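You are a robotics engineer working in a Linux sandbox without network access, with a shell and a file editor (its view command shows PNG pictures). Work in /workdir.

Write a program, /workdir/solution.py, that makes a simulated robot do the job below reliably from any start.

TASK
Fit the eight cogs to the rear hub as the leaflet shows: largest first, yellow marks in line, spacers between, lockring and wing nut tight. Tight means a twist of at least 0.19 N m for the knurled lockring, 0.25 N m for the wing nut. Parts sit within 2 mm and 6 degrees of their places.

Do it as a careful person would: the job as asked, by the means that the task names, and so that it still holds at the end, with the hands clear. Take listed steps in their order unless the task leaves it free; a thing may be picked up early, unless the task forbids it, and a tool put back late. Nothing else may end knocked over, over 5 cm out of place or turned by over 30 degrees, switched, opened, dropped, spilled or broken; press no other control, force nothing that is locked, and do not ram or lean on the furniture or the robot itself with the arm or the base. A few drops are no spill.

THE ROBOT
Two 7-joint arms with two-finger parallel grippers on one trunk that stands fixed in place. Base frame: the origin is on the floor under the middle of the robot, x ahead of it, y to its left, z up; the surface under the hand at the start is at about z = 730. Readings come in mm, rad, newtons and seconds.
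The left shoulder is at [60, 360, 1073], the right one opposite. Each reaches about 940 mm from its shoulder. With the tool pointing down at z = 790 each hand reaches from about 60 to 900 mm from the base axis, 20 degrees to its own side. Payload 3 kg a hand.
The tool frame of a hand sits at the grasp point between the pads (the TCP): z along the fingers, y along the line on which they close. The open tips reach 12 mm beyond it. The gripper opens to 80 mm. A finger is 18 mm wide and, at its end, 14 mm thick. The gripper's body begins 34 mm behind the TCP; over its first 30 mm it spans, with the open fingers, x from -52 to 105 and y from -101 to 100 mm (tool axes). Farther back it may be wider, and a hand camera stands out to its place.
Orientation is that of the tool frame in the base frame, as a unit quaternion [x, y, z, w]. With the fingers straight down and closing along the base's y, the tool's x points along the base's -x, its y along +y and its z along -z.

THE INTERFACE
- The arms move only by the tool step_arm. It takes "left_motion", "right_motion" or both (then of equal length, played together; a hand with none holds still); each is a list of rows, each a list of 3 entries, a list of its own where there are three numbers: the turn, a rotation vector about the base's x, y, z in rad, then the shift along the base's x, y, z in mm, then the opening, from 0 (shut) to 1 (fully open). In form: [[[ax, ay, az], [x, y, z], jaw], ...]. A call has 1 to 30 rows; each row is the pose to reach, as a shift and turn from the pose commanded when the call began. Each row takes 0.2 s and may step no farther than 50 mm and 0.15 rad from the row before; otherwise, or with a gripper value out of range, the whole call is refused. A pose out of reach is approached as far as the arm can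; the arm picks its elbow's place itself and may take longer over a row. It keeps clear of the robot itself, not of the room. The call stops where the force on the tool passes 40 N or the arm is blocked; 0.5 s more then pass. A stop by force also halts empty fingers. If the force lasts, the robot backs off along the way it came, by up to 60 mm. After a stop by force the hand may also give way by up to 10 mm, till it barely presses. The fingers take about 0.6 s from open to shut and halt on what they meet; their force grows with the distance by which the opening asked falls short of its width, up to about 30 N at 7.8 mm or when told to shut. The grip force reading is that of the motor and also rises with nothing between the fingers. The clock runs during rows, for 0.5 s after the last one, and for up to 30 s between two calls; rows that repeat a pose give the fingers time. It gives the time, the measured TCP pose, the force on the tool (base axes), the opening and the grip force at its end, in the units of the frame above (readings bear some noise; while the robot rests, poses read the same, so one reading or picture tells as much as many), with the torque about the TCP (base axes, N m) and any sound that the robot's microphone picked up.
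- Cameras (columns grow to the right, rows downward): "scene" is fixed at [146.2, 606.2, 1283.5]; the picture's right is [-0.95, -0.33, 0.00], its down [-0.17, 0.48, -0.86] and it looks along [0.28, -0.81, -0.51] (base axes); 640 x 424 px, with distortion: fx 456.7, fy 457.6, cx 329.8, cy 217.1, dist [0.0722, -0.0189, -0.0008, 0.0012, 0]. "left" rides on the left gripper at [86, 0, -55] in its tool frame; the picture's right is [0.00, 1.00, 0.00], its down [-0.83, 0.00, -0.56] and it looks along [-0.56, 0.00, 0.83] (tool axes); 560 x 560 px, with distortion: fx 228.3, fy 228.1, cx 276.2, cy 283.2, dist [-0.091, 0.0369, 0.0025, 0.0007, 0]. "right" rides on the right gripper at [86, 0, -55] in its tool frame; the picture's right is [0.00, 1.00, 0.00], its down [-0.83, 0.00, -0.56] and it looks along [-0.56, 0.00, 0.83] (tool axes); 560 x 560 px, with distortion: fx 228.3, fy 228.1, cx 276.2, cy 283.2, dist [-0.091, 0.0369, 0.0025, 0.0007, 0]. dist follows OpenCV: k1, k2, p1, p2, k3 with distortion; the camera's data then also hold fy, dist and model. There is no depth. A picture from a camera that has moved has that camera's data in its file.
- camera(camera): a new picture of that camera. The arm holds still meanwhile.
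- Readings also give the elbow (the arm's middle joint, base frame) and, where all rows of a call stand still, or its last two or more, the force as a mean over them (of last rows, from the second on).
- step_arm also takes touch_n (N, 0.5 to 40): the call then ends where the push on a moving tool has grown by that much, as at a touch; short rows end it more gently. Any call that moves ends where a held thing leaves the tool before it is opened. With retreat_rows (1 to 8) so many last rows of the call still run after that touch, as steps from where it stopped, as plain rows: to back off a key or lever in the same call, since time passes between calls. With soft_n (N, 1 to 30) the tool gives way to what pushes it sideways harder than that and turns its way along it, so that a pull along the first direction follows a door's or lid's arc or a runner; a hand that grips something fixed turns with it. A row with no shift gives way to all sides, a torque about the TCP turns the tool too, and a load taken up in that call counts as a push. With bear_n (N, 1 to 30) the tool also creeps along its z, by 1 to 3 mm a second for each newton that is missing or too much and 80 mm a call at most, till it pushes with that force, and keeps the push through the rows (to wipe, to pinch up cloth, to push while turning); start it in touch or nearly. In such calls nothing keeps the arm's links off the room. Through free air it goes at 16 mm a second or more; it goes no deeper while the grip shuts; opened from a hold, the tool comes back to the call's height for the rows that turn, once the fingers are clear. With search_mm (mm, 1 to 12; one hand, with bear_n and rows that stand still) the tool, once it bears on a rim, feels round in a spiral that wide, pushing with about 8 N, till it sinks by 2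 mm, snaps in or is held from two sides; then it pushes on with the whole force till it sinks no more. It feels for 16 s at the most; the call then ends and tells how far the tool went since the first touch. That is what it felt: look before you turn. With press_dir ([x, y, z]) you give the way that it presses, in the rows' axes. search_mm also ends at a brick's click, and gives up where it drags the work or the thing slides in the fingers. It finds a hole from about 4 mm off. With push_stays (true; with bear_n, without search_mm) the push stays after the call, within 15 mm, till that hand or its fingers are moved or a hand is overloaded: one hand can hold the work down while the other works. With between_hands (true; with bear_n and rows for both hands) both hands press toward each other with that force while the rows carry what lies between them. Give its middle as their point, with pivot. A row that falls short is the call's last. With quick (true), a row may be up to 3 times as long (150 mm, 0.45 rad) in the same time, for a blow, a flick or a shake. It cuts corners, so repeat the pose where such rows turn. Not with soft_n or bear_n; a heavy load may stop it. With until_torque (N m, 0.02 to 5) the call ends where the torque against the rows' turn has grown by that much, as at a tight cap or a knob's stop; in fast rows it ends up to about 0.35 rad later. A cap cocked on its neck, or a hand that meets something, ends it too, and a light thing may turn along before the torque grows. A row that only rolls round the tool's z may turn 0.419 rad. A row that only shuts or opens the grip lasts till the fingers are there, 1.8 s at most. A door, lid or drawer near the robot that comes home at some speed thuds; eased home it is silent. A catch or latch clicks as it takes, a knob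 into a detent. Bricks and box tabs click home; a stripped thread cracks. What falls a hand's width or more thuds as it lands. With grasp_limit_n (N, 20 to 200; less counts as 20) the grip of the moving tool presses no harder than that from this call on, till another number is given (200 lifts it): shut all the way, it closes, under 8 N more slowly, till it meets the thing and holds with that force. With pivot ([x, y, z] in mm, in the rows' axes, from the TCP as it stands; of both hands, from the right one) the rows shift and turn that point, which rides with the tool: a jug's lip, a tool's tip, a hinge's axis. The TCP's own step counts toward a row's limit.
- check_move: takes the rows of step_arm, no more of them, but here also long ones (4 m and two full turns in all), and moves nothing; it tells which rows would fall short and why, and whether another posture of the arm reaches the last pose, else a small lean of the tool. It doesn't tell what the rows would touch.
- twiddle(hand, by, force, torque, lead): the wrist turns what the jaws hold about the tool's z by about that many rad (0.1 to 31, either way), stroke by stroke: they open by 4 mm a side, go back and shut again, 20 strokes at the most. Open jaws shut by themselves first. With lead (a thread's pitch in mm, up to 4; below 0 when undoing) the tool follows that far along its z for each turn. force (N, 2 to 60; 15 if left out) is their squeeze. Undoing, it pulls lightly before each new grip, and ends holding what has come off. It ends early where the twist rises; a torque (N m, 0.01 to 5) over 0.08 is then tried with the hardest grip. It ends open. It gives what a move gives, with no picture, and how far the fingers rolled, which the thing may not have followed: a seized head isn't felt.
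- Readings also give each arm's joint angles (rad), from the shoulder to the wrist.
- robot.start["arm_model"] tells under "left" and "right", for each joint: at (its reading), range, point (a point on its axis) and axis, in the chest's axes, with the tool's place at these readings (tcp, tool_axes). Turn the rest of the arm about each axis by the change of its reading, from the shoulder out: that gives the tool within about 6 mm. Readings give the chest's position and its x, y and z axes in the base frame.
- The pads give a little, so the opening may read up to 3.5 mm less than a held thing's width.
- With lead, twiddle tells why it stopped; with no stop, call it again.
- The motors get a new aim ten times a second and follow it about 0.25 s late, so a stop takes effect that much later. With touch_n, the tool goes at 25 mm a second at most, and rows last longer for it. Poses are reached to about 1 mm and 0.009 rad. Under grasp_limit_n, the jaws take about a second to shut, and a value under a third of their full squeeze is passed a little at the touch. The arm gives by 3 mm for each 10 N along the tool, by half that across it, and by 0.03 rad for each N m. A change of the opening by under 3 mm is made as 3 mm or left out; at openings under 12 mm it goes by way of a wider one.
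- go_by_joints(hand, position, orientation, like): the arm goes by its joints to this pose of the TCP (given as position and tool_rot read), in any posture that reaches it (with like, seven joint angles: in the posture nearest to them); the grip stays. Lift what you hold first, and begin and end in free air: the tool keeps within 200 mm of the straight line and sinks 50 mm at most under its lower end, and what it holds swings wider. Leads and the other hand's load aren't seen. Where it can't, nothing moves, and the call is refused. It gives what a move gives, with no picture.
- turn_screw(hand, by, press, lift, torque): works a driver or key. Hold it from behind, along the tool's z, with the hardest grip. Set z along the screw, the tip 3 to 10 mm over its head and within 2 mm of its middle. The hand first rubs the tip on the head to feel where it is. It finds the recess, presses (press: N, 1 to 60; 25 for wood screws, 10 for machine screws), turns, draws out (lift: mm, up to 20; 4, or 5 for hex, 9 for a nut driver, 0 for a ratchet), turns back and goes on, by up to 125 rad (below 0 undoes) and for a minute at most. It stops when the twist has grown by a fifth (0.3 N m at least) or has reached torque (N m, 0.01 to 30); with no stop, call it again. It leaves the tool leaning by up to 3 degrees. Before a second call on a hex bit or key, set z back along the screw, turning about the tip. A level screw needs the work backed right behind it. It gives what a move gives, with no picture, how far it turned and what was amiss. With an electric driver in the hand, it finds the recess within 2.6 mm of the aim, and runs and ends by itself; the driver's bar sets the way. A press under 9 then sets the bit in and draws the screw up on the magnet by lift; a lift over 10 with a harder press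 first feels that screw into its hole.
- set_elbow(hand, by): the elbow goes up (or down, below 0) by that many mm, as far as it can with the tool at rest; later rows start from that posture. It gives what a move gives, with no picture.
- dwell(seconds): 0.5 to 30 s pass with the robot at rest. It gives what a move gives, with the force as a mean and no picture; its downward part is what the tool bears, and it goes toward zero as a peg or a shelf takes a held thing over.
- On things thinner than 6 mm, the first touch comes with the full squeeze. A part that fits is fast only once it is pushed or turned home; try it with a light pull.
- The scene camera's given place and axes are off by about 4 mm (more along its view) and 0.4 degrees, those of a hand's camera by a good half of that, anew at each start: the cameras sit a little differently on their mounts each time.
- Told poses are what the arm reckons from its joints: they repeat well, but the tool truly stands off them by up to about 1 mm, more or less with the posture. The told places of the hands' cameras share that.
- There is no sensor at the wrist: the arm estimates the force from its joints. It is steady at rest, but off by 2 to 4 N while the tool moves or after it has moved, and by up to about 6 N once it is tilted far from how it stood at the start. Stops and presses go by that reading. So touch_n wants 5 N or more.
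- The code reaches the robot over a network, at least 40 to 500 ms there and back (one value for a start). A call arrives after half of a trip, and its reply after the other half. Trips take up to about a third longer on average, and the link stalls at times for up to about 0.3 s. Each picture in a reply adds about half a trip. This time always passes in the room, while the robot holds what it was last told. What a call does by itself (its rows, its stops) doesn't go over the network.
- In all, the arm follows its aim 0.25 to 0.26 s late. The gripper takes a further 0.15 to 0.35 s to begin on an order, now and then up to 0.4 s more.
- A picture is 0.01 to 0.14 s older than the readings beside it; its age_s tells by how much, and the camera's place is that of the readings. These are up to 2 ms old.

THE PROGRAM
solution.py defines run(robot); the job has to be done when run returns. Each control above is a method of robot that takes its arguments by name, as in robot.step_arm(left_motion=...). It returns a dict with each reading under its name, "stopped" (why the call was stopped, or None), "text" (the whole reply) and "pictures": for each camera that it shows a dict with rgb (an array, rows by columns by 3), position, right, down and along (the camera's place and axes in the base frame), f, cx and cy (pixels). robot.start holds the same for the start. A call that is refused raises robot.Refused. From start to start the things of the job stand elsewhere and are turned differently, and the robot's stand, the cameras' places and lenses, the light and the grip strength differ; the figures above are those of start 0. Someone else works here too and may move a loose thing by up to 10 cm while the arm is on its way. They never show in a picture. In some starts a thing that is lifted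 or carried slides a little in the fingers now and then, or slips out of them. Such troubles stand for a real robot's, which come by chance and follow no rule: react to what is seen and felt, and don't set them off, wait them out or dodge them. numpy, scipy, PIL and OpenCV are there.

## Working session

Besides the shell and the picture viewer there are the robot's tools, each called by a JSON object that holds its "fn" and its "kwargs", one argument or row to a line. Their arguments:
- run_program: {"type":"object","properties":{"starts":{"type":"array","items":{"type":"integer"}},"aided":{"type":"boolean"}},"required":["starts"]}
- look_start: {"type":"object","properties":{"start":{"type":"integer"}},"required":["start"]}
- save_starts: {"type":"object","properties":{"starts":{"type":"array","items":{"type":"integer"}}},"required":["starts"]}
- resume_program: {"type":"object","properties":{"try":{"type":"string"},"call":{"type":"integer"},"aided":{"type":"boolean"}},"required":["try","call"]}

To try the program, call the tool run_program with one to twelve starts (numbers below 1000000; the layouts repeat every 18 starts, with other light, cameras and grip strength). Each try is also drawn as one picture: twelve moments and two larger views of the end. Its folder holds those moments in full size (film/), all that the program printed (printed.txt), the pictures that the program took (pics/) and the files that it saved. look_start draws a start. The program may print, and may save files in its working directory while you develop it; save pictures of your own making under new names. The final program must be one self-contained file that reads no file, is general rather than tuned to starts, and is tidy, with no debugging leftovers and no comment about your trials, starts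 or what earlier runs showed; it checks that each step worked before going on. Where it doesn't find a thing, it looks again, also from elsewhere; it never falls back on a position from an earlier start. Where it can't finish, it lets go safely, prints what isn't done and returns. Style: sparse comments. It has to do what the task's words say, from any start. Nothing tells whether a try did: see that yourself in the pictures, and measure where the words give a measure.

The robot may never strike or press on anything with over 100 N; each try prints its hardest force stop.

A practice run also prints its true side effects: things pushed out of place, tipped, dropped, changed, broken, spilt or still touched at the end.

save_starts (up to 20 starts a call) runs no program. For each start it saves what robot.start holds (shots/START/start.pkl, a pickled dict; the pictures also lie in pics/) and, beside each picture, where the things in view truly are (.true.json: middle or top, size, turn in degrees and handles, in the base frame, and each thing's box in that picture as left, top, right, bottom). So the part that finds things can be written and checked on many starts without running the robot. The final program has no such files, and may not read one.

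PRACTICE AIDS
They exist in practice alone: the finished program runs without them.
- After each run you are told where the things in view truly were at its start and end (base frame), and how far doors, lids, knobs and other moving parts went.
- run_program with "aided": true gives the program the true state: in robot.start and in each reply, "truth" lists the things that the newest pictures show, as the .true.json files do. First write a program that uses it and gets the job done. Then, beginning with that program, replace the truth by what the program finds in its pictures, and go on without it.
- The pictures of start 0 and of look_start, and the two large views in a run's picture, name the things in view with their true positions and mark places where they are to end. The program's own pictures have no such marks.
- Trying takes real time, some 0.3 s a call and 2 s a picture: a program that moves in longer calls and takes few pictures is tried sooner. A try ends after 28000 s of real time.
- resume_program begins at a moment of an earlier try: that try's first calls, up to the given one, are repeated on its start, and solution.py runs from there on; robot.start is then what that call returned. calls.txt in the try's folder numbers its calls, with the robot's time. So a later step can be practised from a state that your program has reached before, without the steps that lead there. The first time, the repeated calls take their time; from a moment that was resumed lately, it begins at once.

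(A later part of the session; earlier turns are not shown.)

```bash
cd /workdir; cat src/b_vision.py; cat src/z_log.py; cat dev/build.sh dev/exp4.py dev/exp5.py
```

```text
# ---------------------------------------------------------------- pictures

BLUE, STEEL, WOOD, YELLOW, RED, BRASS = range(6)
# log(red / blue) and greenness of each colour, less those of the mat
TINTS = np.array([(0, 0.05), (0.47, 0.08), (1.05, 0.2), (2.2, 2.0), (1.3, -1.1), (1.45, 0.9)], np.float32)


class View:
    """A picture with the pose of its camera."""

    def __init__(self, picture, pose, rgb=None):
        self.picture, self.pose = picture, pose
        self.rgb = picture['rgb'] if rgb is None else rgb
        self.free = np.ones(self.rgb.shape[:2], np.float32)
        self.solids = []
        self.mat = np.zeros(2)

    def project(self, points):
        lens = self.picture
        k1, k2, p1, p2, k3 = lens['dist']
        q = ((points - self.pose.p) @ self.pose.R).astype(np.float32)
        depth = np.maximum(q[..., 2], 1.0)
        x, y = np.clip(q[..., 0] / depth, -3, 3), np.clip(q[..., 1] / depth, -3, 3)
        r2 = x * x + y * y
        gain = 1 + r2 * (k1 + r2 * (k2 + r2 * k3))
        u = lens['f'] * (x * gain + 2 * p1 * x * y + p2 * (r2 + 2 * x * x)) + lens['cx'] - 0.5
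        v = lens['fy'] * (y * gain + p1 * (r2 + 2 * y * y) + 2 * p2 * x * y) + lens['cy'] - 0.5
        return np.stack([u, v], -1).astype(np.float32)

    @cached_property
    def tone(self):
        return cv2.GaussianBlur(np.sqrt(self.rgb.astype(np.float32) * 255), (0, 0), 0.7)

    @cached_property
    def grain(self):
        return edge_field(self.tone)

    def sees(self, points):
        """1 where neither the frame, the hand nor a known upright cylinder hides a point."""
        seen = sample(self.free, self.project(points)[None])[0] > 0.99
        ray = self.pose.p - points
        level = ray[:, :2]
        for centre, radius, low, high in self.solids:
            first, last = (np.clip((z - points[:, 2]) / ray[:, 2], 0, 1) for z in (low, high))
            offset = centre[:2] - points[:, :2]
            t = np.clip((offset * level).sum(1) / ((level * level).sum(1) + 1e-9), first, last)
            gap = np.linalg.norm(offset - t[:, None] * level, axis=1)
            seen &= (gap > radius - 0.3) | (points[:, 2] > high - 0.3)
        return seen.astype(np.float32)

    def blank(self, shape, hole=None):
        """Leave out what lies behind a convex shape, but for a hole through it."""
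        cover = np.ones_like(self.free)
        for points, value in ((shape, 0), (hole, 1)):
            if points is not None:
                cv2.fillConvexPoly(cover, cv2.convexHull(np.round(self.project(points)).astype(np.int32)), value)
        self.free *= cover

    def tints(self, points):
        return tint(sample(self.tone, self.project(points)[None]))[0]

    def lightness(self, points):
        return np.median(sample(self.tone, self.project(points)[None])[0].mean(1)) + 1

    def shows(self, colour, points):
        """For each point, whether it has that colour."""
        return colour_of(self.tints(points) - self.mat) == colour

    def share(self, colour, points):
        seen = self.sees(points)
        return float(self.shows(colour, points) @ seen / max(seen.sum(), 0.25 * len(seen)))


def tint(tone):
    red, green, blue = np.moveaxis(np.log(tone * tone / 255 + 3), -1, 0)
    return np.stack([red - blue, 3 * (green - (red + blue) / 2)], -1)


def colour_of(tints):
    return np.argmin([((tints - known) ** 2).sum(-1) for known in TINTS], 0)


def sample(image, uv, how=cv2.INTER_LINEAR):
    uv = np.asarray(uv, np.float32)
    return cv2.remap(image, uv[..., 0], uv[..., 1], how, borderMode=cv2.BORDER_CONSTANT)


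def edge_field(tone, floor=4.0):
    """Edge direction as a doubled angle, near length 1 on any clear edge."""
    gx, gy = cv2.Sobel(tone, -1, 1, 0, scale=0.125), cv2.Sobel(tone, -1, 0, 1, scale=0.125)
    xx, yy, xy = (cv2.GaussianBlur(np.einsum('ijk,ijk->ij', a, b), (0, 0), 0.8)
                  for a, b in ((gx, gx), (gy, gy), (gx, gy)))
    return np.dstack([xx - yy, 2 * xy]) / (xx + yy + floor ** 2)[..., None]


class Outline:
    """Edges of a model: points, tangents (material on the left), the wall under each, and round shafts."""

    def __init__(self, points, tangents, wall=0.0, shafts=()):
        self.points, self.tangents, self.shafts = points, tangents, tuple(shafts)
        self.wall = np.zeros(len(points)) + wall

    def __add__(self, other):
        return Outline(np.vstack([self.points, other.points]), np.vstack([self.tangents, other.tangents]),
                       np.hstack([self.wall, other.wall]), self.shafts + other.shafts)

    def thinned(self, count):
        step = 1 + len(self.points) // count
        return Outline(self.points[::step], self.tangents[::step], self.wall[::step], self.shafts)

    def lifted(self, by):
        return Outline(self.points + by * Z, self.tangents, self.wall,
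                       [(radius, low + by, high + by) for radius, low, high in self.shafts])

    def at(self, pose, view):
        whole, eye = self, pose.inverse().place(view.pose.p)
        for (radius, low, high), side in product(self.shafts, (-1, 1)):
            graze = np.degrees(np.arccos(min(radius / np.hypot(eye[0], eye[1]), 1)))
            foot = turn(Z, heading(eye) + side * graze)[:, 0] * radius
            whole += line(foot + low * Z, foot + high * Z, int(high - low) // 2 + 2)
        return Outline(pose.place(whole.points), whole.tangents @ pose.R.T, whole.wall)


def join(outlines):
    return sum(outlines[1:], outlines[0])


def shaft(radius, low, high):
    return Outline(np.zeros((0, 3)), np.zeros((0, 3)), shafts=[(radius, low, high)])


def arc(radius, angles, z=0.0, wall=0.0, hole=False):
    """Edge at radius(angle), or at a fixed radius, round the z axis."""
    def point(a):
        r = radius(a) if callable(radius) else radius
        return np.stack([r * np.cos(a), r * np.sin(a), z + 0 * a], -1)
    return Outline(point(angles), unit(point(angles + 1e-4) - point(angles - 1e-4)) * (-1 if hole else 1), wall)


def circle(radius, z=0.0, wall=0.0, hole=False):
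    return arc(radius, np.linspace(0, 2 * np.pi, int(16 + 2.5 * radius), endpoint=False), z, wall, hole)


def line(a, b, count, wall=0.0):
    a, b = np.array(a, float), np.array(b, float)
    return Outline(np.linspace(a, b, count), np.tile(unit(b - a), (count, 1)), wall)


def trace(view, outline, up):
    """Where an outline lies in a picture: pixels, normals and how far each can be trusted."""
    uv = view.project(outline.points)
    along = unit(view.project(outline.points + 0.3 * outline.tangents) - uv)
    sight = view.pose.p - outline.points
    facing = np.maximum((np.cross(outline.tangents, up) * sight).sum(1), 0)
    wall = facing * outline.wall * view.picture['f'] / (sight * sight).sum(1)
    trust = 1 / (1 + (wall / 0.5) ** 2) + 0.4 * np.clip((wall - 3) / 2, 0, 1)
    return uv, np.stack([along[:, 1], -along[:, 0]], 1), trust * view.sees(outline.points)


def doubled(normal):
    return np.stack([normal[:, 0] ** 2 - normal[:, 1] ** 2, 2 * normal[:, 0] * normal[:, 1]], 1)


def match(view, outline, pose, shifts):
    """For each shift of the pose, how much of the outline lies near edges of the right direction."""
    placed = outline.at(pose, view)
    _, normal, trust = trace(view, placed, pose.R[:, 2])
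    found = sample(view.grain, view.project(placed.points + shifts[:, None]))
    return np.einsum('snk,nk->s', found, doubled(normal) * trust[:, None]) / max(trust.sum(), 0.2 * len(trust))


def hunt(view, outline, poses, shifts):
    """The best of all shifts of all poses."""
    sparse = outline.thinned(150)
    scores = np.array([match(view, sparse, pose, shifts) for pose in poses])
    i, k = np.unravel_index(scores.argmax(), scores.shape)
    return poses[i].moved(shifts[k])


def nearest_edges(view, uv, normal, reach):
    steps = span(reach + 1, 0.25)
    across = np.stack([-normal[:, 1], normal[:, 0]], 1)
    profile = sum(sample(view.tone, (uv + k * across)[:, None] + steps[:, None] * normal[:, None], cv2.INTER_CUBIC)
                  for k in (-0.7, 0, 0.7)) / 3
    slope = np.linalg.norm(profile[:, 4:] - profile[:, :-4], axis=2)
    before, here, after = slope[:, :-2], slope[:, 1:-1], slope[:, 2:]
    steps = steps[3:-3]
    peaks = np.where((here >= before) & (here > after), here, 0)
    best = np.arange(len(uv)), np.argmax(peaks * np.exp(-0.5 * (steps / reach) ** 2), 1)
    bend = np.minimum(before[best] - 2 * here[best] + after[best], -1e-6)
    return steps[best[1]] + 0.25 * np.clip(0.5 * (before[best] - after[best]) / bend, -1, 1), peaks[best]


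def agreement(view, outline, pose):
    """The share of the outline that lies right on edges of the picture."""
    uv, normal, trust = trace(view, outline.at(pose, view), pose.R[:, 2])
    gap, _ = nearest_edges(view, uv, normal, 1.5)
    along = np.clip(1.5 * (sample(view.grain, uv[None])[0] * doubled(normal)).sum(1), 0, 1)
    return float(trust @ (along * np.exp(-(gap / 0.8) ** 2)) / max(trust.sum(), 0.2 * len(trust)))


def fit(views, outline, pose, slack, reaches=(3, 2, 1.5, 1.5)):
    """Pull a pose onto the edges. slack: how far it may be off in x, y, z (mm) and about them (degrees)."""
    slack = np.array(slack, float) + 1e-4
    gone = np.zeros(6)
    for reach in reaches:
        slopes, gaps, weights = [], [], []
        for view in views:
            placed = outline.at(pose, view)
            moves = list(np.eye(3)) + [np.radians(np.cross(axis, placed.points - pose.p)) for axis in np.eye(3)]
            uv, normal, trust = trace(view, placed, pose.R[:, 2])
            gap, strength = nearest_edges(view, uv, normal, reach)
            slopes.append(np.stack([((view.project(placed.points + 0.2 * move) - uv) * normal).sum(1) / 0.2
                                    for move in moves], 1))
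            gaps.append(gap)
            weights.append(trust * np.minimum(strength / 10, 1) ** 2)
        slopes, gaps, weights = np.vstack(slopes), np.hstack(gaps), np.hstack(weights)
        step = np.zeros(6)
        for power in (1, 1, 2, 2, 2):
            weighed = slopes.T * (weights / (1 + ((gaps - slopes @ step) / (0.3 * reach)) ** 2) ** power)
            step = np.linalg.solve(weighed @ slopes + np.diag(slack ** -2), weighed @ gaps - gone / slack ** 2)
        gone += step
        pose = Pose(pose.p + step[:3], Rotation.from_rotvec(np.radians(step[3:])).as_matrix() @ pose.R)
    return pose


def finger_outline(width):
    edges = []
    for side in (-1, 1):
        def at(x, y, z):
            return x, side * (width / 2 + y), z
        edges += [line(at(8.75, 9.4, -4), at(8.75, 9.4, 9), 24), line(at(8.75, 14.6, -4), at(8.75, 14.6, 9), 12),
                  line(at(8.75, 10.2, 10), at(8.75, 13.8, 10), 10), line(at(8.75, 17, -7), at(8.75, 26, -20.2), 12),
                  line(at(7, 8.5, -5.5), at(-7, 8.5, -5.5), 24)]
    return join(edges)


class Eye:
    """A hand camera, set right on its mount by the look of the hand's own fingers."""

    def __init__(self, picture, tool):
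        axes = np.array([picture['right'], picture['down'], picture['along']], float).T
        self.told = self.mount = tool.inverse() @ Pose(picture['position'], Rotation.from_matrix(axes).as_matrix())
        self.mat = np.zeros(2)

    def calibrate(self, pictures, width):
        view = View(pictures[0], self.told, np.mean([p['rgb'] for p in pictures], 0))
        fingers = finger_outline(width)
        shifts = lattice(span(6, 0.75), span(6, 0.75), span(12, 1.5)) @ self.told.R.T
        seen = fit([view], fingers, hunt(view, fingers, [Pose([0, 0, 0])], shifts), (9, 9, 9, 0, 0, 0))
        self.mount = self.told.moved(-seen.p)
        return agreement(view, fingers, seen)

    def view(self, picture, tool, width):
        view = View(picture, tool @ self.mount)
        view.mat = self.mat
        view.free[:4] = view.free[-4:] = view.free[:, :4] = view.free[:, -4:] = 0
        shapes = [lattice((-25, 25), span(100, 25), (-36, -60))]
        for side in (-1, 1):
            tip, neck, knee = (lattice((-9.5, 9.5), side * (width / 2 + np.array(y)), z) for y, z in
                               (((-0.5, 15.5), (-6.5, 11)), ((8, 17), (-5,)), ((14, 28), (-21, -36))))
            shapes += [tip, np.vstack([neck, knee])]
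        for shape in shapes:
            view.blank(tool.place(shape))
        return view


# ================================================================ dev
import pickle, time, traceback, builtins, functools
np.set_printoptions(suppress=True, linewidth=250, precision=1)
_log = open('log.txt', 'w')
_S = dict(call=0, t=0.0, depth=0, truth={}, part=None, job=None)
_looks = []
_T0 = time.time()
def print(*a, **k):
    builtins.print('%6.1f #%d' % (_S['t'], _S['call']) + ' ' * (1 + _S['depth']), *a, **k, file=_log); _log.flush()
def _fmt(v):
    if isinstance(v, Pose): return 'P(%.1f %.1f %.1f y%.1f l%.1f)' % (*v.p, v.yaw, lean(v.R))
    if isinstance(v, Part): return v.name
    if isinstance(v, Arm): return v.side
    if isinstance(v, Grip): return 'Grip(%s %s %s)' % (v.arm.side, _tool(v.tool), v.choice[1:])
    if isinstance(v, View): return 'v'
    if isinstance(v, (float, np.floating)): return '%.2f' % v
    if isinstance(v, (list, tuple)): return '[' + ','.join(_fmt(x) for x in v[:6]) + ']'
    if callable(v): return 'f'
    return str(v)
def _tool(t):
    s, y = lean_and_yaw(t.R); return '%.1f %.1f %.1f y%.1f t%.1f' % (*t.p, y, np.degrees(np.linalg.norm(s)))
NAMES = {21: 'twenty-one', 19: 'nineteen', 17: 'seventeen', 16: 'sixteen', 15: 'fifteen', 14: 'fourteen', 13: 'thirteen', 12: 'twelve'}
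def _key(part): return NAMES[part.teeth] if part.teeth else 'spacer' if part in SPACERS else part.name.split()[-1]
def _true(part, near=None):
    c = [t for t in _S.get('now', []) if _key(part) in t['name']]
    if near is not None: c = sorted(c, key=lambda t: np.linalg.norm(np.array(t['centre']) - near))[:1]
    return [(t['centre'], t['yaw'], t['tilt']) for t in c]
class _Robot:
    def __init__(s, r): s.r, s.start, s.Refused = r, r.start, r.Refused
    def __getattr__(s, name):
        def call(**k):
            _S['call'] += 1
            try: o = getattr(s.r, name)(**k)
            except s.r.Refused as e:
                print('REFUSED', name, str(e)[:200]); raise
            _S['t'] = o.get('time_s', _S['t'])
            if 'truth' in o: _S['now'] = o['truth']
            if name != 'camera':
                opts = {a: b for a, b in k.items() if not a.endswith('motion')}
                for side in ('left', 'right'):
                    if side + '_motion' in k or k.get('hand') == side or name == 'dwell' and side == 'right':
                        t = Pose(o[side + '_position'], Rotation.from_quat(o[side + '_tool_rot']).as_matrix())
                        notes = [l[:150] for l in o['text'].split('\n') if l and not l.startswith(('left_', 'right_', 'time', 'chest', 'truth', 'left joints', 'right joints'))]
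                        print('.', side[0], name[:4], len(k.get(side + '_motion', [])), _tool(t), 'w', o[side + '_width'], 'g', o[side + '_finger_force'], 'F', o[side + '_ft_force'], 'Tz', o[side + '_wrist_torque'][2],
                              'q', ' '.join('%.1f' % q for q in o[side + '_joint angles']), opts or '', notes or '')
            if _S['t'] > _S.get('limit', 1e9):
                _S['limit'] = 1e9; raise TimeoutError
            return o
        return call
def _trace(cls, name, after=None):
    f = getattr(cls, name)
    @functools.wraps(f)
    def g(self, *a, **k):
        t = time.process_time()
        print('>', name, *map(_fmt, a)); _S['depth'] += 1
        try: r = f(self, *a, **k)
        except Setback as e:
            _S['depth'] -= 1; print('!', name, e); raise
        _S['depth'] -= 1
        print('<', name, _fmt(r), 'cpu %.1f' % (time.process_time() - t), *([after(self, r, *a)] if after else []))
        return r
    setattr(cls, name, g)
_look = Arm.look
def _look2(self):
    v = _look(self); j = _S['job']
    _looks.append(dict(call=_S['call'], side=self.side, p=self.tool.p, R=self.tool.R, width=self.width, mount=(self.eye.mount.p, self.eye.mount.R), mat=self.eye.mat.copy(),
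                       hub=(j.hub.p, j.hub.R), mounted=[ORDER.index(p) for p in j.mounted], part=_S['part'], truth=_S.get('now'), by=[f.name for f in traceback.extract_stack()[-9:-1] if f.name not in ('g', 'look')]))
    pickle.dump(_looks, open('looks.pkl', 'wb'))
    print('look', self.side); return v
Arm.look = _look2
_pin = pin_down
def pin_down(view, part, pose, reach=3.0):
    q, p = _pin(view, part, pose, reach)
    if reach != 3.0: print('pin', part.name, '%.2f' % q, _fmt(p), 'true', _true(part, p.p))
    return q, p
_cal = Eye.calibrate
def _cal2(self, *a):
    q = _cal(self, *a); print('calibrate %.2f' % q, self.mount.p - self.told.p); return q
Eye.calibrate = _cal2
def _stock(j, r, *a): return ' '.join('%s:%.2f(%.0f %.0f %.0f)' % (p.name[:2] + p.name[-1], j.clarity.get(p, 0), *j.places[p].p) for p in a[2] if p in j.places)
#EXP
for _n in 'survey find_stripe search approach take line_up thread_on hand_over screw_down put_back see_on_hub is_on tap_down screw_further lower_pinched mount'.split() + globals().get('MORE', []):
    if hasattr(Job, _n): _trace(Job, _n)
_trace(Job, 'spot_hub', lambda j, r, v, *a: '%s agree %.2f' % (_fmt(j.hub), agreement(v[0], hub_edges(j.mounted), j.hub)))
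_trace(Job, 'take_stock', _stock)
_trace(Job, 'in_hand', lambda j, r, v, part, *a: r and 'q %.2f true %s' % (part.quality(v, r), _true(part, r.p)))
_trace(Job, 'deep_enough', lambda j, r, arm, part, held: _fmt(arm.tool @ held))
_trace(Arm, 'let_go')
_fit_part = Job.fit_part
def _fit2(self, part):
    if part not in _S.get('only', ORDER): return
    _S['part'] = ORDER.index(part); print('=========', part.name, 'real %.0f' % (time.time() - _T0)); _fit_part(self, part)
Job.fit_part = _fit2
_init = Job.__init__
def _init2(self, robot): _init(self, robot); _S['job'] = self
Job.__init__ = _init2
_SLEEVES = [(309,-126),(371,99),(420,200),(653,-27),(265,-247),(578,-242),(695,-82),(658,-40),(491,113),(318,-201),(559,-31),(485,240),(516,124),(383,-237),(376,255),(395,-386),(542,93),(348,88)]
_run = run
def run(robot):
    s = [t for t in robot.start.get('truth', []) if t['name'].startswith('axle')]
    _S['layout'] = int(np.argmin([np.hypot(s[0]['centre'][0] - x, s[0]['centre'][1] - y) for x, y in _SLEEVES])) if s else -1
    print('layout', _S['layout'])
    if 'setup' in globals(): setup(_S['layout'], robot)
    try: _run(_Robot(robot))
    except TimeoutError: print('time limit')
    except Exception: print(traceback.format_exc()); builtins.print('CRASH')
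    print('real %.0f' % (time.time() - _T0)); print('end')
#!/bin/bash
# build.sh [clean | expfile]
cd /workdir
cat src/[a-y]_*.py > /tmp/sol.py
if [ "$1" != clean ]; then
python3 - "$1" <<'P'
import sys
z=open('/workdir/src/z_log.py').read()
if sys.argv[1]: z=z.replace('#EXP',open(sys.argv[1]).read())
open('/tmp/sol.py','a').write(z)
P
fi
python3 -m py_compile /tmp/sol.py && cp /tmp/sol.py solution.py && wc -l solution.py
MORE = ['nip_up']
_chk = Job.see_on_hub
def _chk2(self, arm, part):
    q = [0]; f = part.quality
    part.quality = lambda v, p: q.append((f(v, p), p)) or q[-1][0]
    try: r = _chk(self, arm, part)
    finally: del part.quality
    print('CHECK', part.name, '%.2f dz %.1f' % (q[-1][0], q[-1][1].p[2] - part.seat), _true(part, q[-1][1].p)); return r
Job.see_on_hub = _chk2
MORE = ['nip_up']
_chk = Job.see_on_hub
def _chk2(self, arm, part):
    q = [0]; f = part.quality
    part.quality = lambda v, p: q.append((f(v, p), p)) or q[-1][0]
    try: r = _chk(self, arm, part)
    finally: del part.quality
    print('CHECK', part.name, '%.2f dz %.1f' % (q[-1][0], q[-1][1].p[2] - part.seat), _true(part, q[-1][1].p)); return r
Job.see_on_hub = _chk2
def setup(n, robot):
    _S['limit'] = 330
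    _S['only'] = {1: [LOCKRING], 2: [LOCKRING], 5: ORDER[16:], 8: ORDER[16:]}.get(n, ORDER[:3])
_sd = Job.screw_down
def _sd2(self, arm, part, held):
    if _S['layout'] in (1, 5) and not _S.get('dropped'):
        _S['dropped'] = 1; arm.grip(part.clear)
    else: _sd(self, arm, part, held)
Job.screw_down = _sd2
class _Only(list):
    def append(self, part):
        if part in _S['only']: list.append(self, part)
_i0 = Job.__init__
def _i1(self, robot): _i0(self, robot); self.mounted = _Only()
Job.__init__ = _i1
```

```bash
cd /workdir; dev/lg 028_start56 470 520 220; echo; echo =======; dev/lg 028_start59 465 520 220
```

```text
 881.6 #470 . l 5 478.4 165.4 979.6 y89.8 t33.7 w 80.0 g 0.0 F [-1.1, -1.7, -1.7] Tz 0.07 q7 1.2 
 884.8 #471 . r 13 338.7 -124.2 950.7 y0.2 t0.1 w 36.5 g 0.2 F [1.4, 1.2, -0.9] Tz -0.02 q7 0.5 
 886.6 #472 . r 6 340.2 -125.2 803.5 y0.0 t0.2 w 36.5 g 0.0 F [1.1, 1.6, 1.5] Tz 0.39 q7 1.0 
 886.6 #473 pin washer 0.33 P(339.6 -124.8 752.0 y0.0 l0.0) true [([340.0, -125.0, 752.0], -90.0, 0)]
 886.6 #473 > take_stock [v] [[219,459],[-244,-4]] [washer]
 886.6 #473 < take_stock None war:0.68(350 -126 740)
 888.3 #474 . r 3 349.7 -125.8 792.0 y-0.0 t0.3 w 36.5 g 0.0 F [-0.6, 1.3, -0.4] Tz 0.14 q7 1.0 
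 888.3 #475 pin washer 0.64 P(350.6 -124.6 740.0 y-0.0 l0.0) true [([340.0, -125.0, 752.0], -90.0, 0)]
 888.3 #475 < approach Grip(right 350.6 -124.6 751.5 y-0.0 t0.0 ((0, 0.0), 0))
 891.0 #476 . r 9 350.9 -124.9 751.5 y-0.1 t0.3 w 36.5 g 0.0 F [-0.2, 1.8, 1.5] Tz 0.23 q7 1.2 {touch_n: 8} 
 893.0 #477 . r 3 350.8 -124.6 751.5 y-0.1 t0.3 w 20.0 g 17.3 F [-1.3, 2.3, 1.7] Tz 0.38 q7 1.2 {grasp_limit_n: 20} 
 894.4 #478 . r 3 350.8 -124.6 751.6 y-0.1 t0.3 w 19.8 g 25.7 F [-1.4, 2.2, 1.5] Tz 0.37 q7 1.2 {grasp_limit_n: 200} 
 895.8 #479 . r 4 350.4 -124.5 767.5 y-0.1 t0.3 w 19.8 g 25.9 F [1.3, 2.4, -1.1] Tz 0.01 q7 1.1 
 897.2 #480 . l 4 478.5 224.6 980.1 y89.9 t33.6 w 80.0 g 0.0 F [-1.0, -2.7, -2.5] Tz 0.02 q7 1.1 
 898.7 #481 . r 4 350.5 -124.1 936.6 y-0.1 t0.4 w 19.8 g 25.8 F [-0.9, 2.8, -0.1] Tz 0.01 q7 0.5 
 900.7 #482 . r 7 548.5 -66.1 937.8 y-0.1 t0.5 w 19.8 g 25.4 F [0.0, 0.5, 0.4] Tz 0.07 q7 0.7 
 900.7 #483 < in_hand P(548.0 -67.3 926.3 y-0.1 l0.5) q 0.43 true [([538.0, -66.0, 939.0], -90.0, 1)]
 900.7 #483 < spot_hub True P(477.5 -64.7 870.5 y177.7 l0.0) agree 0.54
 903.0 #484 . r 7 478.0 -62.5 936.7 y-0.1 t0.2 w 19.8 g 25.7 F [0.3, 1.3, -1.1] Tz -0.02 q7 0.7 
 903.0 #485 < in_hand P(477.3 -63.4 925.2 y-0.1 l0.2) q 0.33 true [([467.0, -63.0, 938.0], -91.0, 2)]
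 903.0 #485 < spot_hub True P(477.5 -64.7 870.3 y177.7 l0.0) agree 0.55
 904.8 #486 . r 4 478.3 -63.8 920.8 y-0.2 t0.3 w 19.8 g 25.6 F [-0.5, -0.3, 1.9] Tz 0.33 q7 0.7 {touch_n: 8} 
 905.9 #487 . r 2 478.4 -63.9 922.0 y0.5 t0.5 w 19.8 g 25.5 F [1.4, 3.5, 1.1] Tz 0.14 q7 0.7 
 912.0 #488 . r 3 478.1 -64.8 902.2 y0.3 t0.4 w 9.5 g 26.0 F [-0.6, -3.1, 2.8] Tz 0.12 q7 0.7 FEEL [-0.4, -1.1, -3.8], heard: thud, STOP 3 (right hand): the held thing left the tool]
 912.0 #488 ! thread_on it slipped out of the fingers
 912.0 #488 ! mount it slipped out of the fingers
 912.0 #488 washer: it slipped out of the fingers
 913.2 #489 . l 3 478.3 224.4 980.3 y89.9 t33.6 w 80.0 g 0.0 F [-1.0, -1.2, -0.6] Tz 0.09 q7 1.1 
 914.0 #490 . l 1 478.3 224.4 980.3 y89.9 t33.6 w 80.0 g 0.0 F [-1.0, -1.2, -0.6] Tz 0.08 q7 1.1 
 915.6 #491 . r 3 477.4 -63.7 902.0 y0.3 t0.5 w 21.5 g 0.0 F [-0.9, 1.3, 1.5] Tz 0.24 q7 0.8 
 917.1 #492 . r 4 478.0 -63.7 949.6 y0.2 t0.3 w 21.5 g 0.1 F [0.1, 0.3, 0.8] Tz 0.06 q7 0.7 
 917.1 #492 > is_on washer
 917.1 #492 > see_on_hub right washer
 920.3 #493 . r 13 477.5 -189.6 950.8 y-90.0 t33.9 w 79.8 g 0.1 F [1.6, 3.2, -0.4] Tz 0.11 q7 1.1 
 921.5 #494 . r 3 476.9 -189.7 916.0 y-89.7 t33.9 w 79.8 g 0.0 F [-0.7, 1.5, 1.6] Tz 0.06 q7 1.0 
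 921.5 #495 < spot_hub True P(478.0 -64.3 870.5 y177.9 l0.0) agree 0.49
 921.5 #495 CHECK washer 0.48 dz -1.6 [([340.0, -42.0, 740.0], -145.0, 180)]
 921.5 #495 < see_on_hub P(479.6 -64.3 889.9 y177.9 l0.0)
 921.5 #495 < is_on True
 921.5 #495 ========= wing nut real 4386
 923.3 #496 . r 1 477.1 -189.5 930.1 y-89.8 t33.8 w 35.0 g 0.0 F [-0.2, 0.3, -2.0] Tz -0.05 q7 1.0 
 925.2 #497 . r 6 325.7 -323.1 949.9 y-47.2 t20.2 w 35.0 g 0.1 F [0.0, 1.7, -0.5] Tz 0.12 q7 0.5 
 927.1 #498 . r 6 326.2 -323.3 796.6 y-47.4 t20.1 w 35.0 g 0.0 F [-0.7, 2.1, 1.9] Tz 0.03 q7 0.3 
 927.1 #499 pin wing nut 0.83 P(325.3 -322.6 745.0 y-58.8 l0.0) true []
 927.1 #499 < approach Grip(right 325.7 -323.3 756.0 y-58.8 t20.0 ((20, 11.0), 0))
 929.8 #500 . r 9 325.9 -323.4 756.7 y-58.9 t20.0 w 35.0 g 0.1 F [-0.7, 1.4, 1.1] Tz 0.04 q7 0.2 {touch_n: 8} 
 931.9 #501 . r 3 325.7 -323.3 756.8 y-58.9 t20.0 w 19.5 g 17.5 F [-1.1, 1.6, 0.8] Tz 0.02 q7 0.2 {grasp_limit_n: 20} 
 933.1 #502 . r 3 325.7 -323.3 756.8 y-58.9 t20.0 w 19.0 g 26.4 F [-1.3, 1.8, 0.7] Tz 0.03 q7 0.2 {grasp_limit_n: 200} 
 934.5 #503 . r 4 325.5 -323.0 773.0 y-58.9 t19.9 w 19.0 g 26.6 F [-0.5, 1.8, 0.2] Tz -0.1 q7 0.3 
 936.0 #504 . r 4 325.8 -322.3 941.1 y-59.0 t20.1 w 19.0 g 26.4 F [0.4, 1.5, -1.1] Tz -0.03 q7 0.6 
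 938.2 #505 . r 8 477.8 -135.8 941.6 y-89.7 t20.3 w 19.0 g 26.4 F [-0.4, 1.1, -0.1] Tz 0.05 q7 1.5 
 938.2 #506 < in_hand P(477.7 -134.4 930.6 y-89.7 l0.3) q 0.67 true []
 938.2 #506 < spot_hub True P(478.1 -64.5 870.5 y177.4 l0.0) agree 0.58
 940.6 #507 . r 7 478.3 -65.8 941.5 y-90.1 t20.0 w 19.0 g 25.8 F [-0.1, -1.0, 0.8] Tz 0.17 q7 1.7 
 940.6 #508 < in_hand P(478.3 -64.5 930.5 y-90.1 l0.0) q 0.64 true []
 940.6 #508 < spot_hub True P(478.1 -64.5 870.3 y177.4 l0.0) agree 0.55
 942.4 #509 . r 4 478.6 -65.6 926.0 y-90.1 t20.1 w 19.0 g 26.3 F [-0.5, 1.0, 1.0] Tz 0.34 q7 1.7 {touch_n: 8} 
 943.4 #510 . r 2 478.1 -65.9 925.5 y-90.0 t19.6 w 19.0 g 25.8 F [-0.8, 1.0, 1.1] Tz 0.18 q7 1.7 
 948.0 #511 . r 3 477.9 -65.7 916.2 y-90.0 t19.6 w 19.0 g 25.7 F [0.9, 3.0, 1.4] Tz 0.35 q7 1.7 FEEL [0.0, -0.1, 0.1], STOP 3 (right hand): it sank and bears again, or is held from two sides]
 948.0 #511 < deep_enough True P(477.9 -64.5 905.2 y-90.0 l0.4)
 948.0 #511 > screw_down right wing nut P(-2.5 -0.0 10.8 y180.0 l160.0)
 950.0 #512 . r 3 477.9 -65.7 916.3 y-90.2 t19.6 w 68.2 g 0.1 F [0.3, 0.9, 1.7] Tz 0.3 q7 1.7 
 952.0 #513 . r 4 477.4 -64.3 913.2 y-89.8 t0.1 w 68.2 g 0.1 F [-0.5, 0.7, 0.4] Tz 0.22 q7 2.1 
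 954.5 #514 . r 9 478.1 -64.7 913.8 y90.2 t0.3 w 68.2 g 0.0 F [-1.0, 0.7, 0.6] Tz 0.07 q7 -1.0 
 962.1 #515 . r 21 478.1 -64.9 913.4 y-79.1 t0.3 w 19.2 g 26.1 F [0.4, 0.0, 0.1] Tz 0.22 q7 1.9 {until_torque: 0.42} 
 964.1 #516 . r 3 478.0 -64.9 913.4 y-79.1 t0.3 w 67.5 g 0.0 F [0.4, 0.3, 0.0] Tz 0.18 q7 1.9 
 964.1 #516 < let_go 0.04
 966.5 #517 . r 9 477.9 -65.0 913.5 y101.1 t0.2 w 67.5 g 0.1 F [1.8, -0.5, 0.1] Tz 0.08 q7 -1.2 
 972.4 #518 . r 22 478.3 -65.2 912.9 y-78.4 t0.2 w 19.2 g 25.9 F [0.6, -0.5, -0.1] Tz 0.16 q7 1.9 {until_torque: 0.42} 
 974.2 #519 . r 3 478.0 -64.7 913.1 y-77.9 t0.2 w 68.2 g 0.1 F [-1.0, 0.1, 3.1] Tz 0.04 q7 1.9 
 974.2 #519 < let_go 0.12
 976.6 #520 . r 9 477.5 -64.1 912.9 y102.1 t0.2 w 68.2 g 0.0 F [-0.2, 0.9, -0.3] Tz 0.11 q7 -1.2 

=======
 838.1 #465 . r 3 480.0 -289.9 950.7 y-89.6 t34.3 w 80.0 g 0.1 F [-2.0, 3.1, 0.5] Tz -0.17 q7 1.0 
 839.4 #466 . r 3 480.8 -288.4 905.9 y-90.3 t33.7 w 80.0 g 0.1 F [-1.6, 2.4, 0.5] Tz -0.17 q7 0.9 
 839.4 #467 < spot_hub True P(480.8 -163.9 870.5 y177.9 l0.0) agree 0.45
 839.4 #467 CHECK sleeve 0.67 dz -1.0 [([480.0, -164.0, 881.0], 42.0, 0)]
 839.4 #467 < see_on_hub P(481.0 -163.9 880.5 y177.9 l0.0)
 839.4 #467 < is_on True
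 839.4 #467 ========= washer real 3511
 841.1 #468 . l 3 480.7 65.6 979.7 y90.0 t34.1 w 79.9 g 0.0 F [1.4, 0.3, -3.3] Tz -0.09 q7 1.3 
 842.5 #469 . r 1 480.5 -288.3 930.3 y-90.3 t33.6 w 36.9 g 0.1 F [-0.9, 2.4, -0.5] Tz -0.08 q7 0.9 
 845.8 #470 . r 13 340.3 -224.2 949.5 y0.2 t0.1 w 36.9 g 0.1 F [0.8, 0.8, 0.9] Tz -0.07 q7 0.3 
 847.6 #471 . r 6 339.4 -223.9 804.8 y-0.1 t0.2 w 36.9 g 0.0 F [0.0, 0.3, -0.5] Tz 0.14 q7 0.5 
 847.6 #472 pin washer 0.19 P(340.9 -224.3 752.0 y0.0 l0.0) true []
 847.6 #472 > take_stock [v] [[219,459],[-344,-104]] [washer]
 847.6 #472 < take_stock None war:0.69(352 -224 740)
 849.4 #473 . r 3 352.1 -224.4 792.1 y-0.1 t0.2 w 36.9 g 0.0 F [-0.5, 0.3, -0.1] Tz 0.1 q7 0.6 
 849.4 #474 pin washer 0.62 P(352.1 -224.1 740.0 y-0.0 l0.0) true []
 849.4 #474 < approach Grip(right 352.1 -224.1 751.5 y-0.0 t0.0 ((0, 0.0), 0))
 852.3 #475 . r 9 352.5 -224.3 751.6 y-0.1 t0.2 w 36.9 g 0.0 F [-0.4, 0.3, 0.4] Tz -0.03 q7 0.7 {touch_n: 8} [stops so far: 1, the hardest at 40 N, STOP 9 (right hand): the force on the tool passed its limit at 40 N (the
 854.4 #476 . r 3 352.5 -224.3 751.6 y-0.1 t0.2 w 19.4 g 18.1 F [-0.6, 0.3, 0.4] Tz -0.03 q7 0.7 {grasp_limit_n: 20} [stops so far: 1, the hardest at 40 N]
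 855.7 #477 . r 3 352.5 -224.3 751.6 y-0.1 t0.2 w 19.4 g 18.4 F [-0.5, 0.6, 0.3] Tz -0.02 q7 0.7 {grasp_limit_n: 200} [stops so far: 1, the hardest at 40 N]
 857.2 #478 . r 3 352.5 -224.3 751.6 y-0.1 t0.2 w 37.4 g 0.1 F [-0.3, 0.2, 0.4] Tz -0.02 q7 0.7 [stops so far: 1, the hardest at 40 N]
 857.2 #478 ! take the fingers did not close on it
 857.2 #478 ! mount the fingers did not close on it
 857.2 #478 washer: the fingers did not close on it
 858.4 #479 . l 3 480.7 65.4 979.7 y90.0 t34.1 w 79.9 g 0.0 F [-0.2, 1.2, -2.3] Tz 0.19 q7 1.3 [stops so far: 1, the hardest at 40 N]
 859.3 #480 . l 1 480.7 65.4 979.8 y90.0 t34.1 w 79.9 g 0.0 F [-0.3, 1.4, -2.3] Tz 0.19 q7 1.3 [stops so far: 1, the hardest at 40 N]
 860.7 #481 . r 3 352.5 -224.3 751.6 y-0.1 t0.2 w 49.4 g 0.1 F [-0.5, 0.5, 0.4] Tz -0.02 q7 0.7 [stops so far: 1, the hardest at 40 N]
 864.2 #482 . r 14 352.1 -224.8 949.9 y-0.1 t0.2 w 49.4 g 0.1 F [-0.3, 0.9, -0.5] Tz -0.03 q7 0.3 [stops so far: 1, the hardest at 40 N]
 866.9 #483 . r 10 480.8 -514.2 980.0 y-0.1 t0.2 w 49.4 g 0.1 F [0.1, 0.5, 0.5] Tz -0.1 q7 -0.3 [stops so far: 1, the hardest at 40 N]
 870.2 #484 . l 13 351.9 -224.0 949.9 y-0.2 t0.4 w 37.4 g 0.1 F [-0.9, 0.4, -0.6] Tz 0.1 q7 1.3 [stops so far: 1, the hardest at 40 N]
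 872.0 #485 . l 6 352.0 -224.6 791.9 y0.3 t0.4 w 37.4 g 0.0 F [-1.0, 0.6, 1.1] Tz 0.01 q7 1.4 [stops so far: 1, the hardest at 40 N]
 872.0 #486 pin washer 0.63 P(351.2 -225.1 740.0 y-0.0 l0.0) true []
 872.0 #486 < approach Grip(left 351.2 -225.1 751.5 y-0.0 t0.0 ((0, 0.0), 0))
 874.7 #487 . l 9 351.4 -224.5 751.8 y-0.0 t0.2 w 37.4 g 0.1 F [-0.2, -1.0, 0.7] Tz 0.07 q7 1.4 {touch_n: 8} [stops so far: 1, the hardest at 40 N]
 876.6 #488 . l 3 351.5 -224.5 751.9 y-0.0 t0.2 w 19.8 g 19.0 F [0.0, -1.1, 0.9] Tz 0.07 q7 1.4 {grasp_limit_n: 20} [stops so far: 1, the hardest at 40 N]
 877.8 #489 . l 3 351.5 -224.5 751.9 y-0.0 t0.2 w 19.7 g 23.9 F [-0.2, -1.1, 0.8] Tz 0.06 q7 1.4 {grasp_limit_n: 200} [stops so far: 1, the hardest at 40 N]
 879.3 #490 . l 4 351.2 -224.7 767.2 y-0.0 t0.2 w 19.7 g 24.2 F [0.4, -0.6, -1.1] Tz 0.01 q7 1.4 [stops so far: 1, the hardest at 40 N]
 880.8 #491 . l 4 351.5 -224.5 937.3 y0.1 t0.1 w 19.7 g 24.0 F [-0.8, -0.1, -1.6] Tz -0.08 q7 1.3 [stops so far: 1, the hardest at 40 N]
 882.8 #492 . l 7 550.9 -164.2 937.3 y0.1 t0.1 w 19.7 g 24.1 F [-1.5, -1.9, -0.3] Tz 0.04 q7 1.0 [stops so far: 1, the hardest at 40 N]
 882.8 #493 < in_hand P(551.7 -163.6 925.8 y0.1 l0.1) q 0.42 true []
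 882.8 #493 < spot_hub True P(479.8 -164.4 870.5 y179.2 l0.0) agree 0.65
 885.2 #494 . l 7 478.6 -165.1 936.9 y-0.3 t0.3 w 19.7 g 24.2 F [-0.7, -1.0, -0.1] Tz -0.04 q7 1.1 [stops so far: 1, the hardest at 40 N]
 885.2 #495 < in_hand P(479.4 -164.1 925.4 y-0.3 l0.3) q 0.40 true []
 885.2 #495 < spot_hub True P(479.8 -164.3 870.0 y179.2 l0.0) agree 0.52
 887.1 #496 . l 4 479.2 -165.0 921.2 y0.1 t0.3 w 19.7 g 23.9 F [-1.4, -2.2, 1.0] Tz -0.13 q7 1.1 {touch_n: 8} [stops so far: 1, the hardest at 40 N]
 888.1 #497 . l 2 479.2 -164.9 921.0 y0.1 t0.3 w 19.7 g 23.3 F [-1.5, -2.0, 0.9] Tz -0.12 q7 1.1 [stops so far: 1, the hardest at 40 N]
 891.0 #498 . l 3 478.8 -164.5 902.3 y0.2 t0.2 w 9.5 g 23.9 F [-1.3, -3.3, -0.4] Tz 0.01 q7 1.1 FEEL [-0.9, 0.8, -3.1], heard: thud, stops so far: 1, the hardest at 40 N, STOP 3 (left hand): the held thing left the tool]
 891.0 #498 ! thread_on it slipped out of the fingers
 891.0 #498 ! mount it slipped out of the fingers
 891.0 #498 washer: it slipped out of the fingers
 892.4 #499 . l 3 478.9 -164.5 902.8 y0.2 t0.2 w 21.4 g 0.0 F [-1.6, -2.5, -0.8] Tz 0.0 q7 1.1 [stops so far: 1, the hardest at 40 N]
 893.9 #500 . l 4 478.3 -164.1 949.9 y0.2 t0.2 w 21.4 g 0.0 F [-0.6, -1.8, -1.6] Tz 0.02 q7 1.1 [stops so far: 1, the hardest at 40 N]
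 895.6 #501 . r 3 480.8 -513.9 980.0 y-0.1 t0.1 w 61.4 g 0.0 F [-0.3, 0.2, 0.5] Tz -0.08 q7 -0.3 [stops so far: 1, the hardest at 40 N]
 896.5 #502 . r 1 480.8 -513.9 980.0 y-0.1 t0.1 w 61.4 g 0.1 F [-0.4, 0.2, 0.4] Tz -0.08 q7 -0.3 [stops so far: 1, the hardest at 40 N]
 896.5 #502 > is_on washer
 896.5 #502 > see_on_hub left washer
 899.8 #503 . l 13 480.4 -39.6 950.0 y90.1 t33.9 w 80.0 g 0.1 F [1.1, -0.7, -2.0] Tz 0.0 q7 1.5 [stops so far: 1, the hardest at 40 N]
 901.1 #504 . l 3 479.5 -39.1 916.9 y90.1 t33.9 w 80.0 g 0.1 F [1.6, 1.4, -1.1] Tz -0.06 q7 1.5 [stops so far: 1, the hardest at 40 N]
 901.1 #505 < spot_hub True P(479.1 -164.1 870.5 y179.4 l0.0) agree 0.59
 901.1 #505 CHECK washer 0.42 dz -1.8 []
 901.1 #505 < see_on_hub P(481.1 -164.1 889.7 y179.4 l0.0)
 901.1 #505 < is_on True
 901.1 #505 ========= wing nut real 3593
 904.5 #506 . r 12 339.9 -433.7 949.8 y-90.6 t19.8 w 35.4 g 0.1 F [-0.2, 0.3, 1.2] Tz 0.1 q7 0.9 [stops so far: 1, the hardest at 40 N]
 906.3 #507 . r 6 339.3 -434.4 797.0 y-90.6 t20.0 w 35.4 g 0.0 F [-0.4, 2.3, 0.8] Tz -0.07 q7 0.4 [stops so far: 1, the hardest at 40 N]
 906.3 #508 pin wing nut 0.86 P(340.6 -434.9 745.0 y89.6 l0.0) true []
 906.3 #508 < approach Grip(right 340.6 -435.8 756.0 y-90.4 t20.0 ((20, 11.0), 0))
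 909.1 #509 . r 9 341.6 -435.4 756.6 y-90.6 t20.0 w 35.4 g 0.1 F [-1.5, 1.3, 1.2] Tz -0.03 q7 0.2 {touch_n: 8} [stops so far: 1, the hardest at 40 N]
 911.1 #510 . r 3 341.2 -435.9 756.5 y-90.5 t20.4 w 19.2 g 17.9 F [0.6, 1.5, 0.8] Tz 0.0 q7 0.2 {grasp_limit_n: 20} [stops so far: 1, the hardest at 40 N]
 912.4 #511 . r 3 341.3 -435.9 756.4 y-90.5 t20.4 w 19.2 g 23.8 F [0.3, 1.2, 1.0] Tz -0.01 q7 0.2 {grasp_limit_n: 200} [stops so far: 1, the hardest at 40 N]
 913.8 #512 . r 4 340.9 -436.0 772.4 y-90.5 t20.4 w 19.2 g 24.4 F [-1.2, 2.0, 0.5] Tz -0.08 q7 0.3 [stops so far: 1, the hardest at 40 N]
 914.7 #513 . l 1 479.7 -39.1 949.3 y90.1 t33.8 w 80.0 g 0.1 F [0.5, 0.6, -2.5] Tz 0.06 q7 1.5 [stops so far: 1, the hardest at 40 N]
 916.3 #514 . l 5 478.8 54.3 980.6 y89.8 t34.1 w 80.0 g 0.0 F [1.4, 0.8, -1.9] Tz -0.04 q7 1.3 [stops so far: 1, the hardest at 40 N]
 917.8 #515 . r 4 340.0 -436.5 941.8 y-90.5 t20.3 w 19.2 g 24.3 F [-0.6, 1.7, -0.6] Tz -0.22 q7 0.9 [stops so far: 1, the hardest at 40 N]
 920.0 #516 . r 8 480.1 -234.3 940.4 y-90.0 t20.1 w 19.2 g 23.2 F [-0.9, 2.0, -0.4] Tz -0.12 q7 1.3 [stops so far: 1, the hardest at 40 N]
 920.0 #517 < in_hand P(479.9 -232.5 929.4 y90.0 l0.1) q 0.49 true []
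 920.0 #517 < spot_hub True P(480.6 -164.2 870.5 y178.7 l0.0) agree 0.56
 922.5 #518 . r 7 480.7 -165.7 942.4 y-90.1 t20.0 w 19.2 g 24.1 F [-0.6, 0.4, 0.1] Tz -0.21 q7 1.4 [stops so far: 1, the hardest at 40 N]
 922.5 #519 < in_hand P(480.6 -164.0 931.4 y89.9 l0.1) q 0.53 true []
 922.5 #519 < spot_hub True P(480.6 -164.2 870.5 y178.7 l0.0) agree 0.53
 924.4 #520 . r 4 480.8 -166.1 926.0 y-90.1 t20.0 w 19.2 g 23.3 F [-0.4, 1.5, 1.1] Tz -0.19 q7 1.4 {touch_n: 8} [stops so far: 1, the hardest at 40 N]
```

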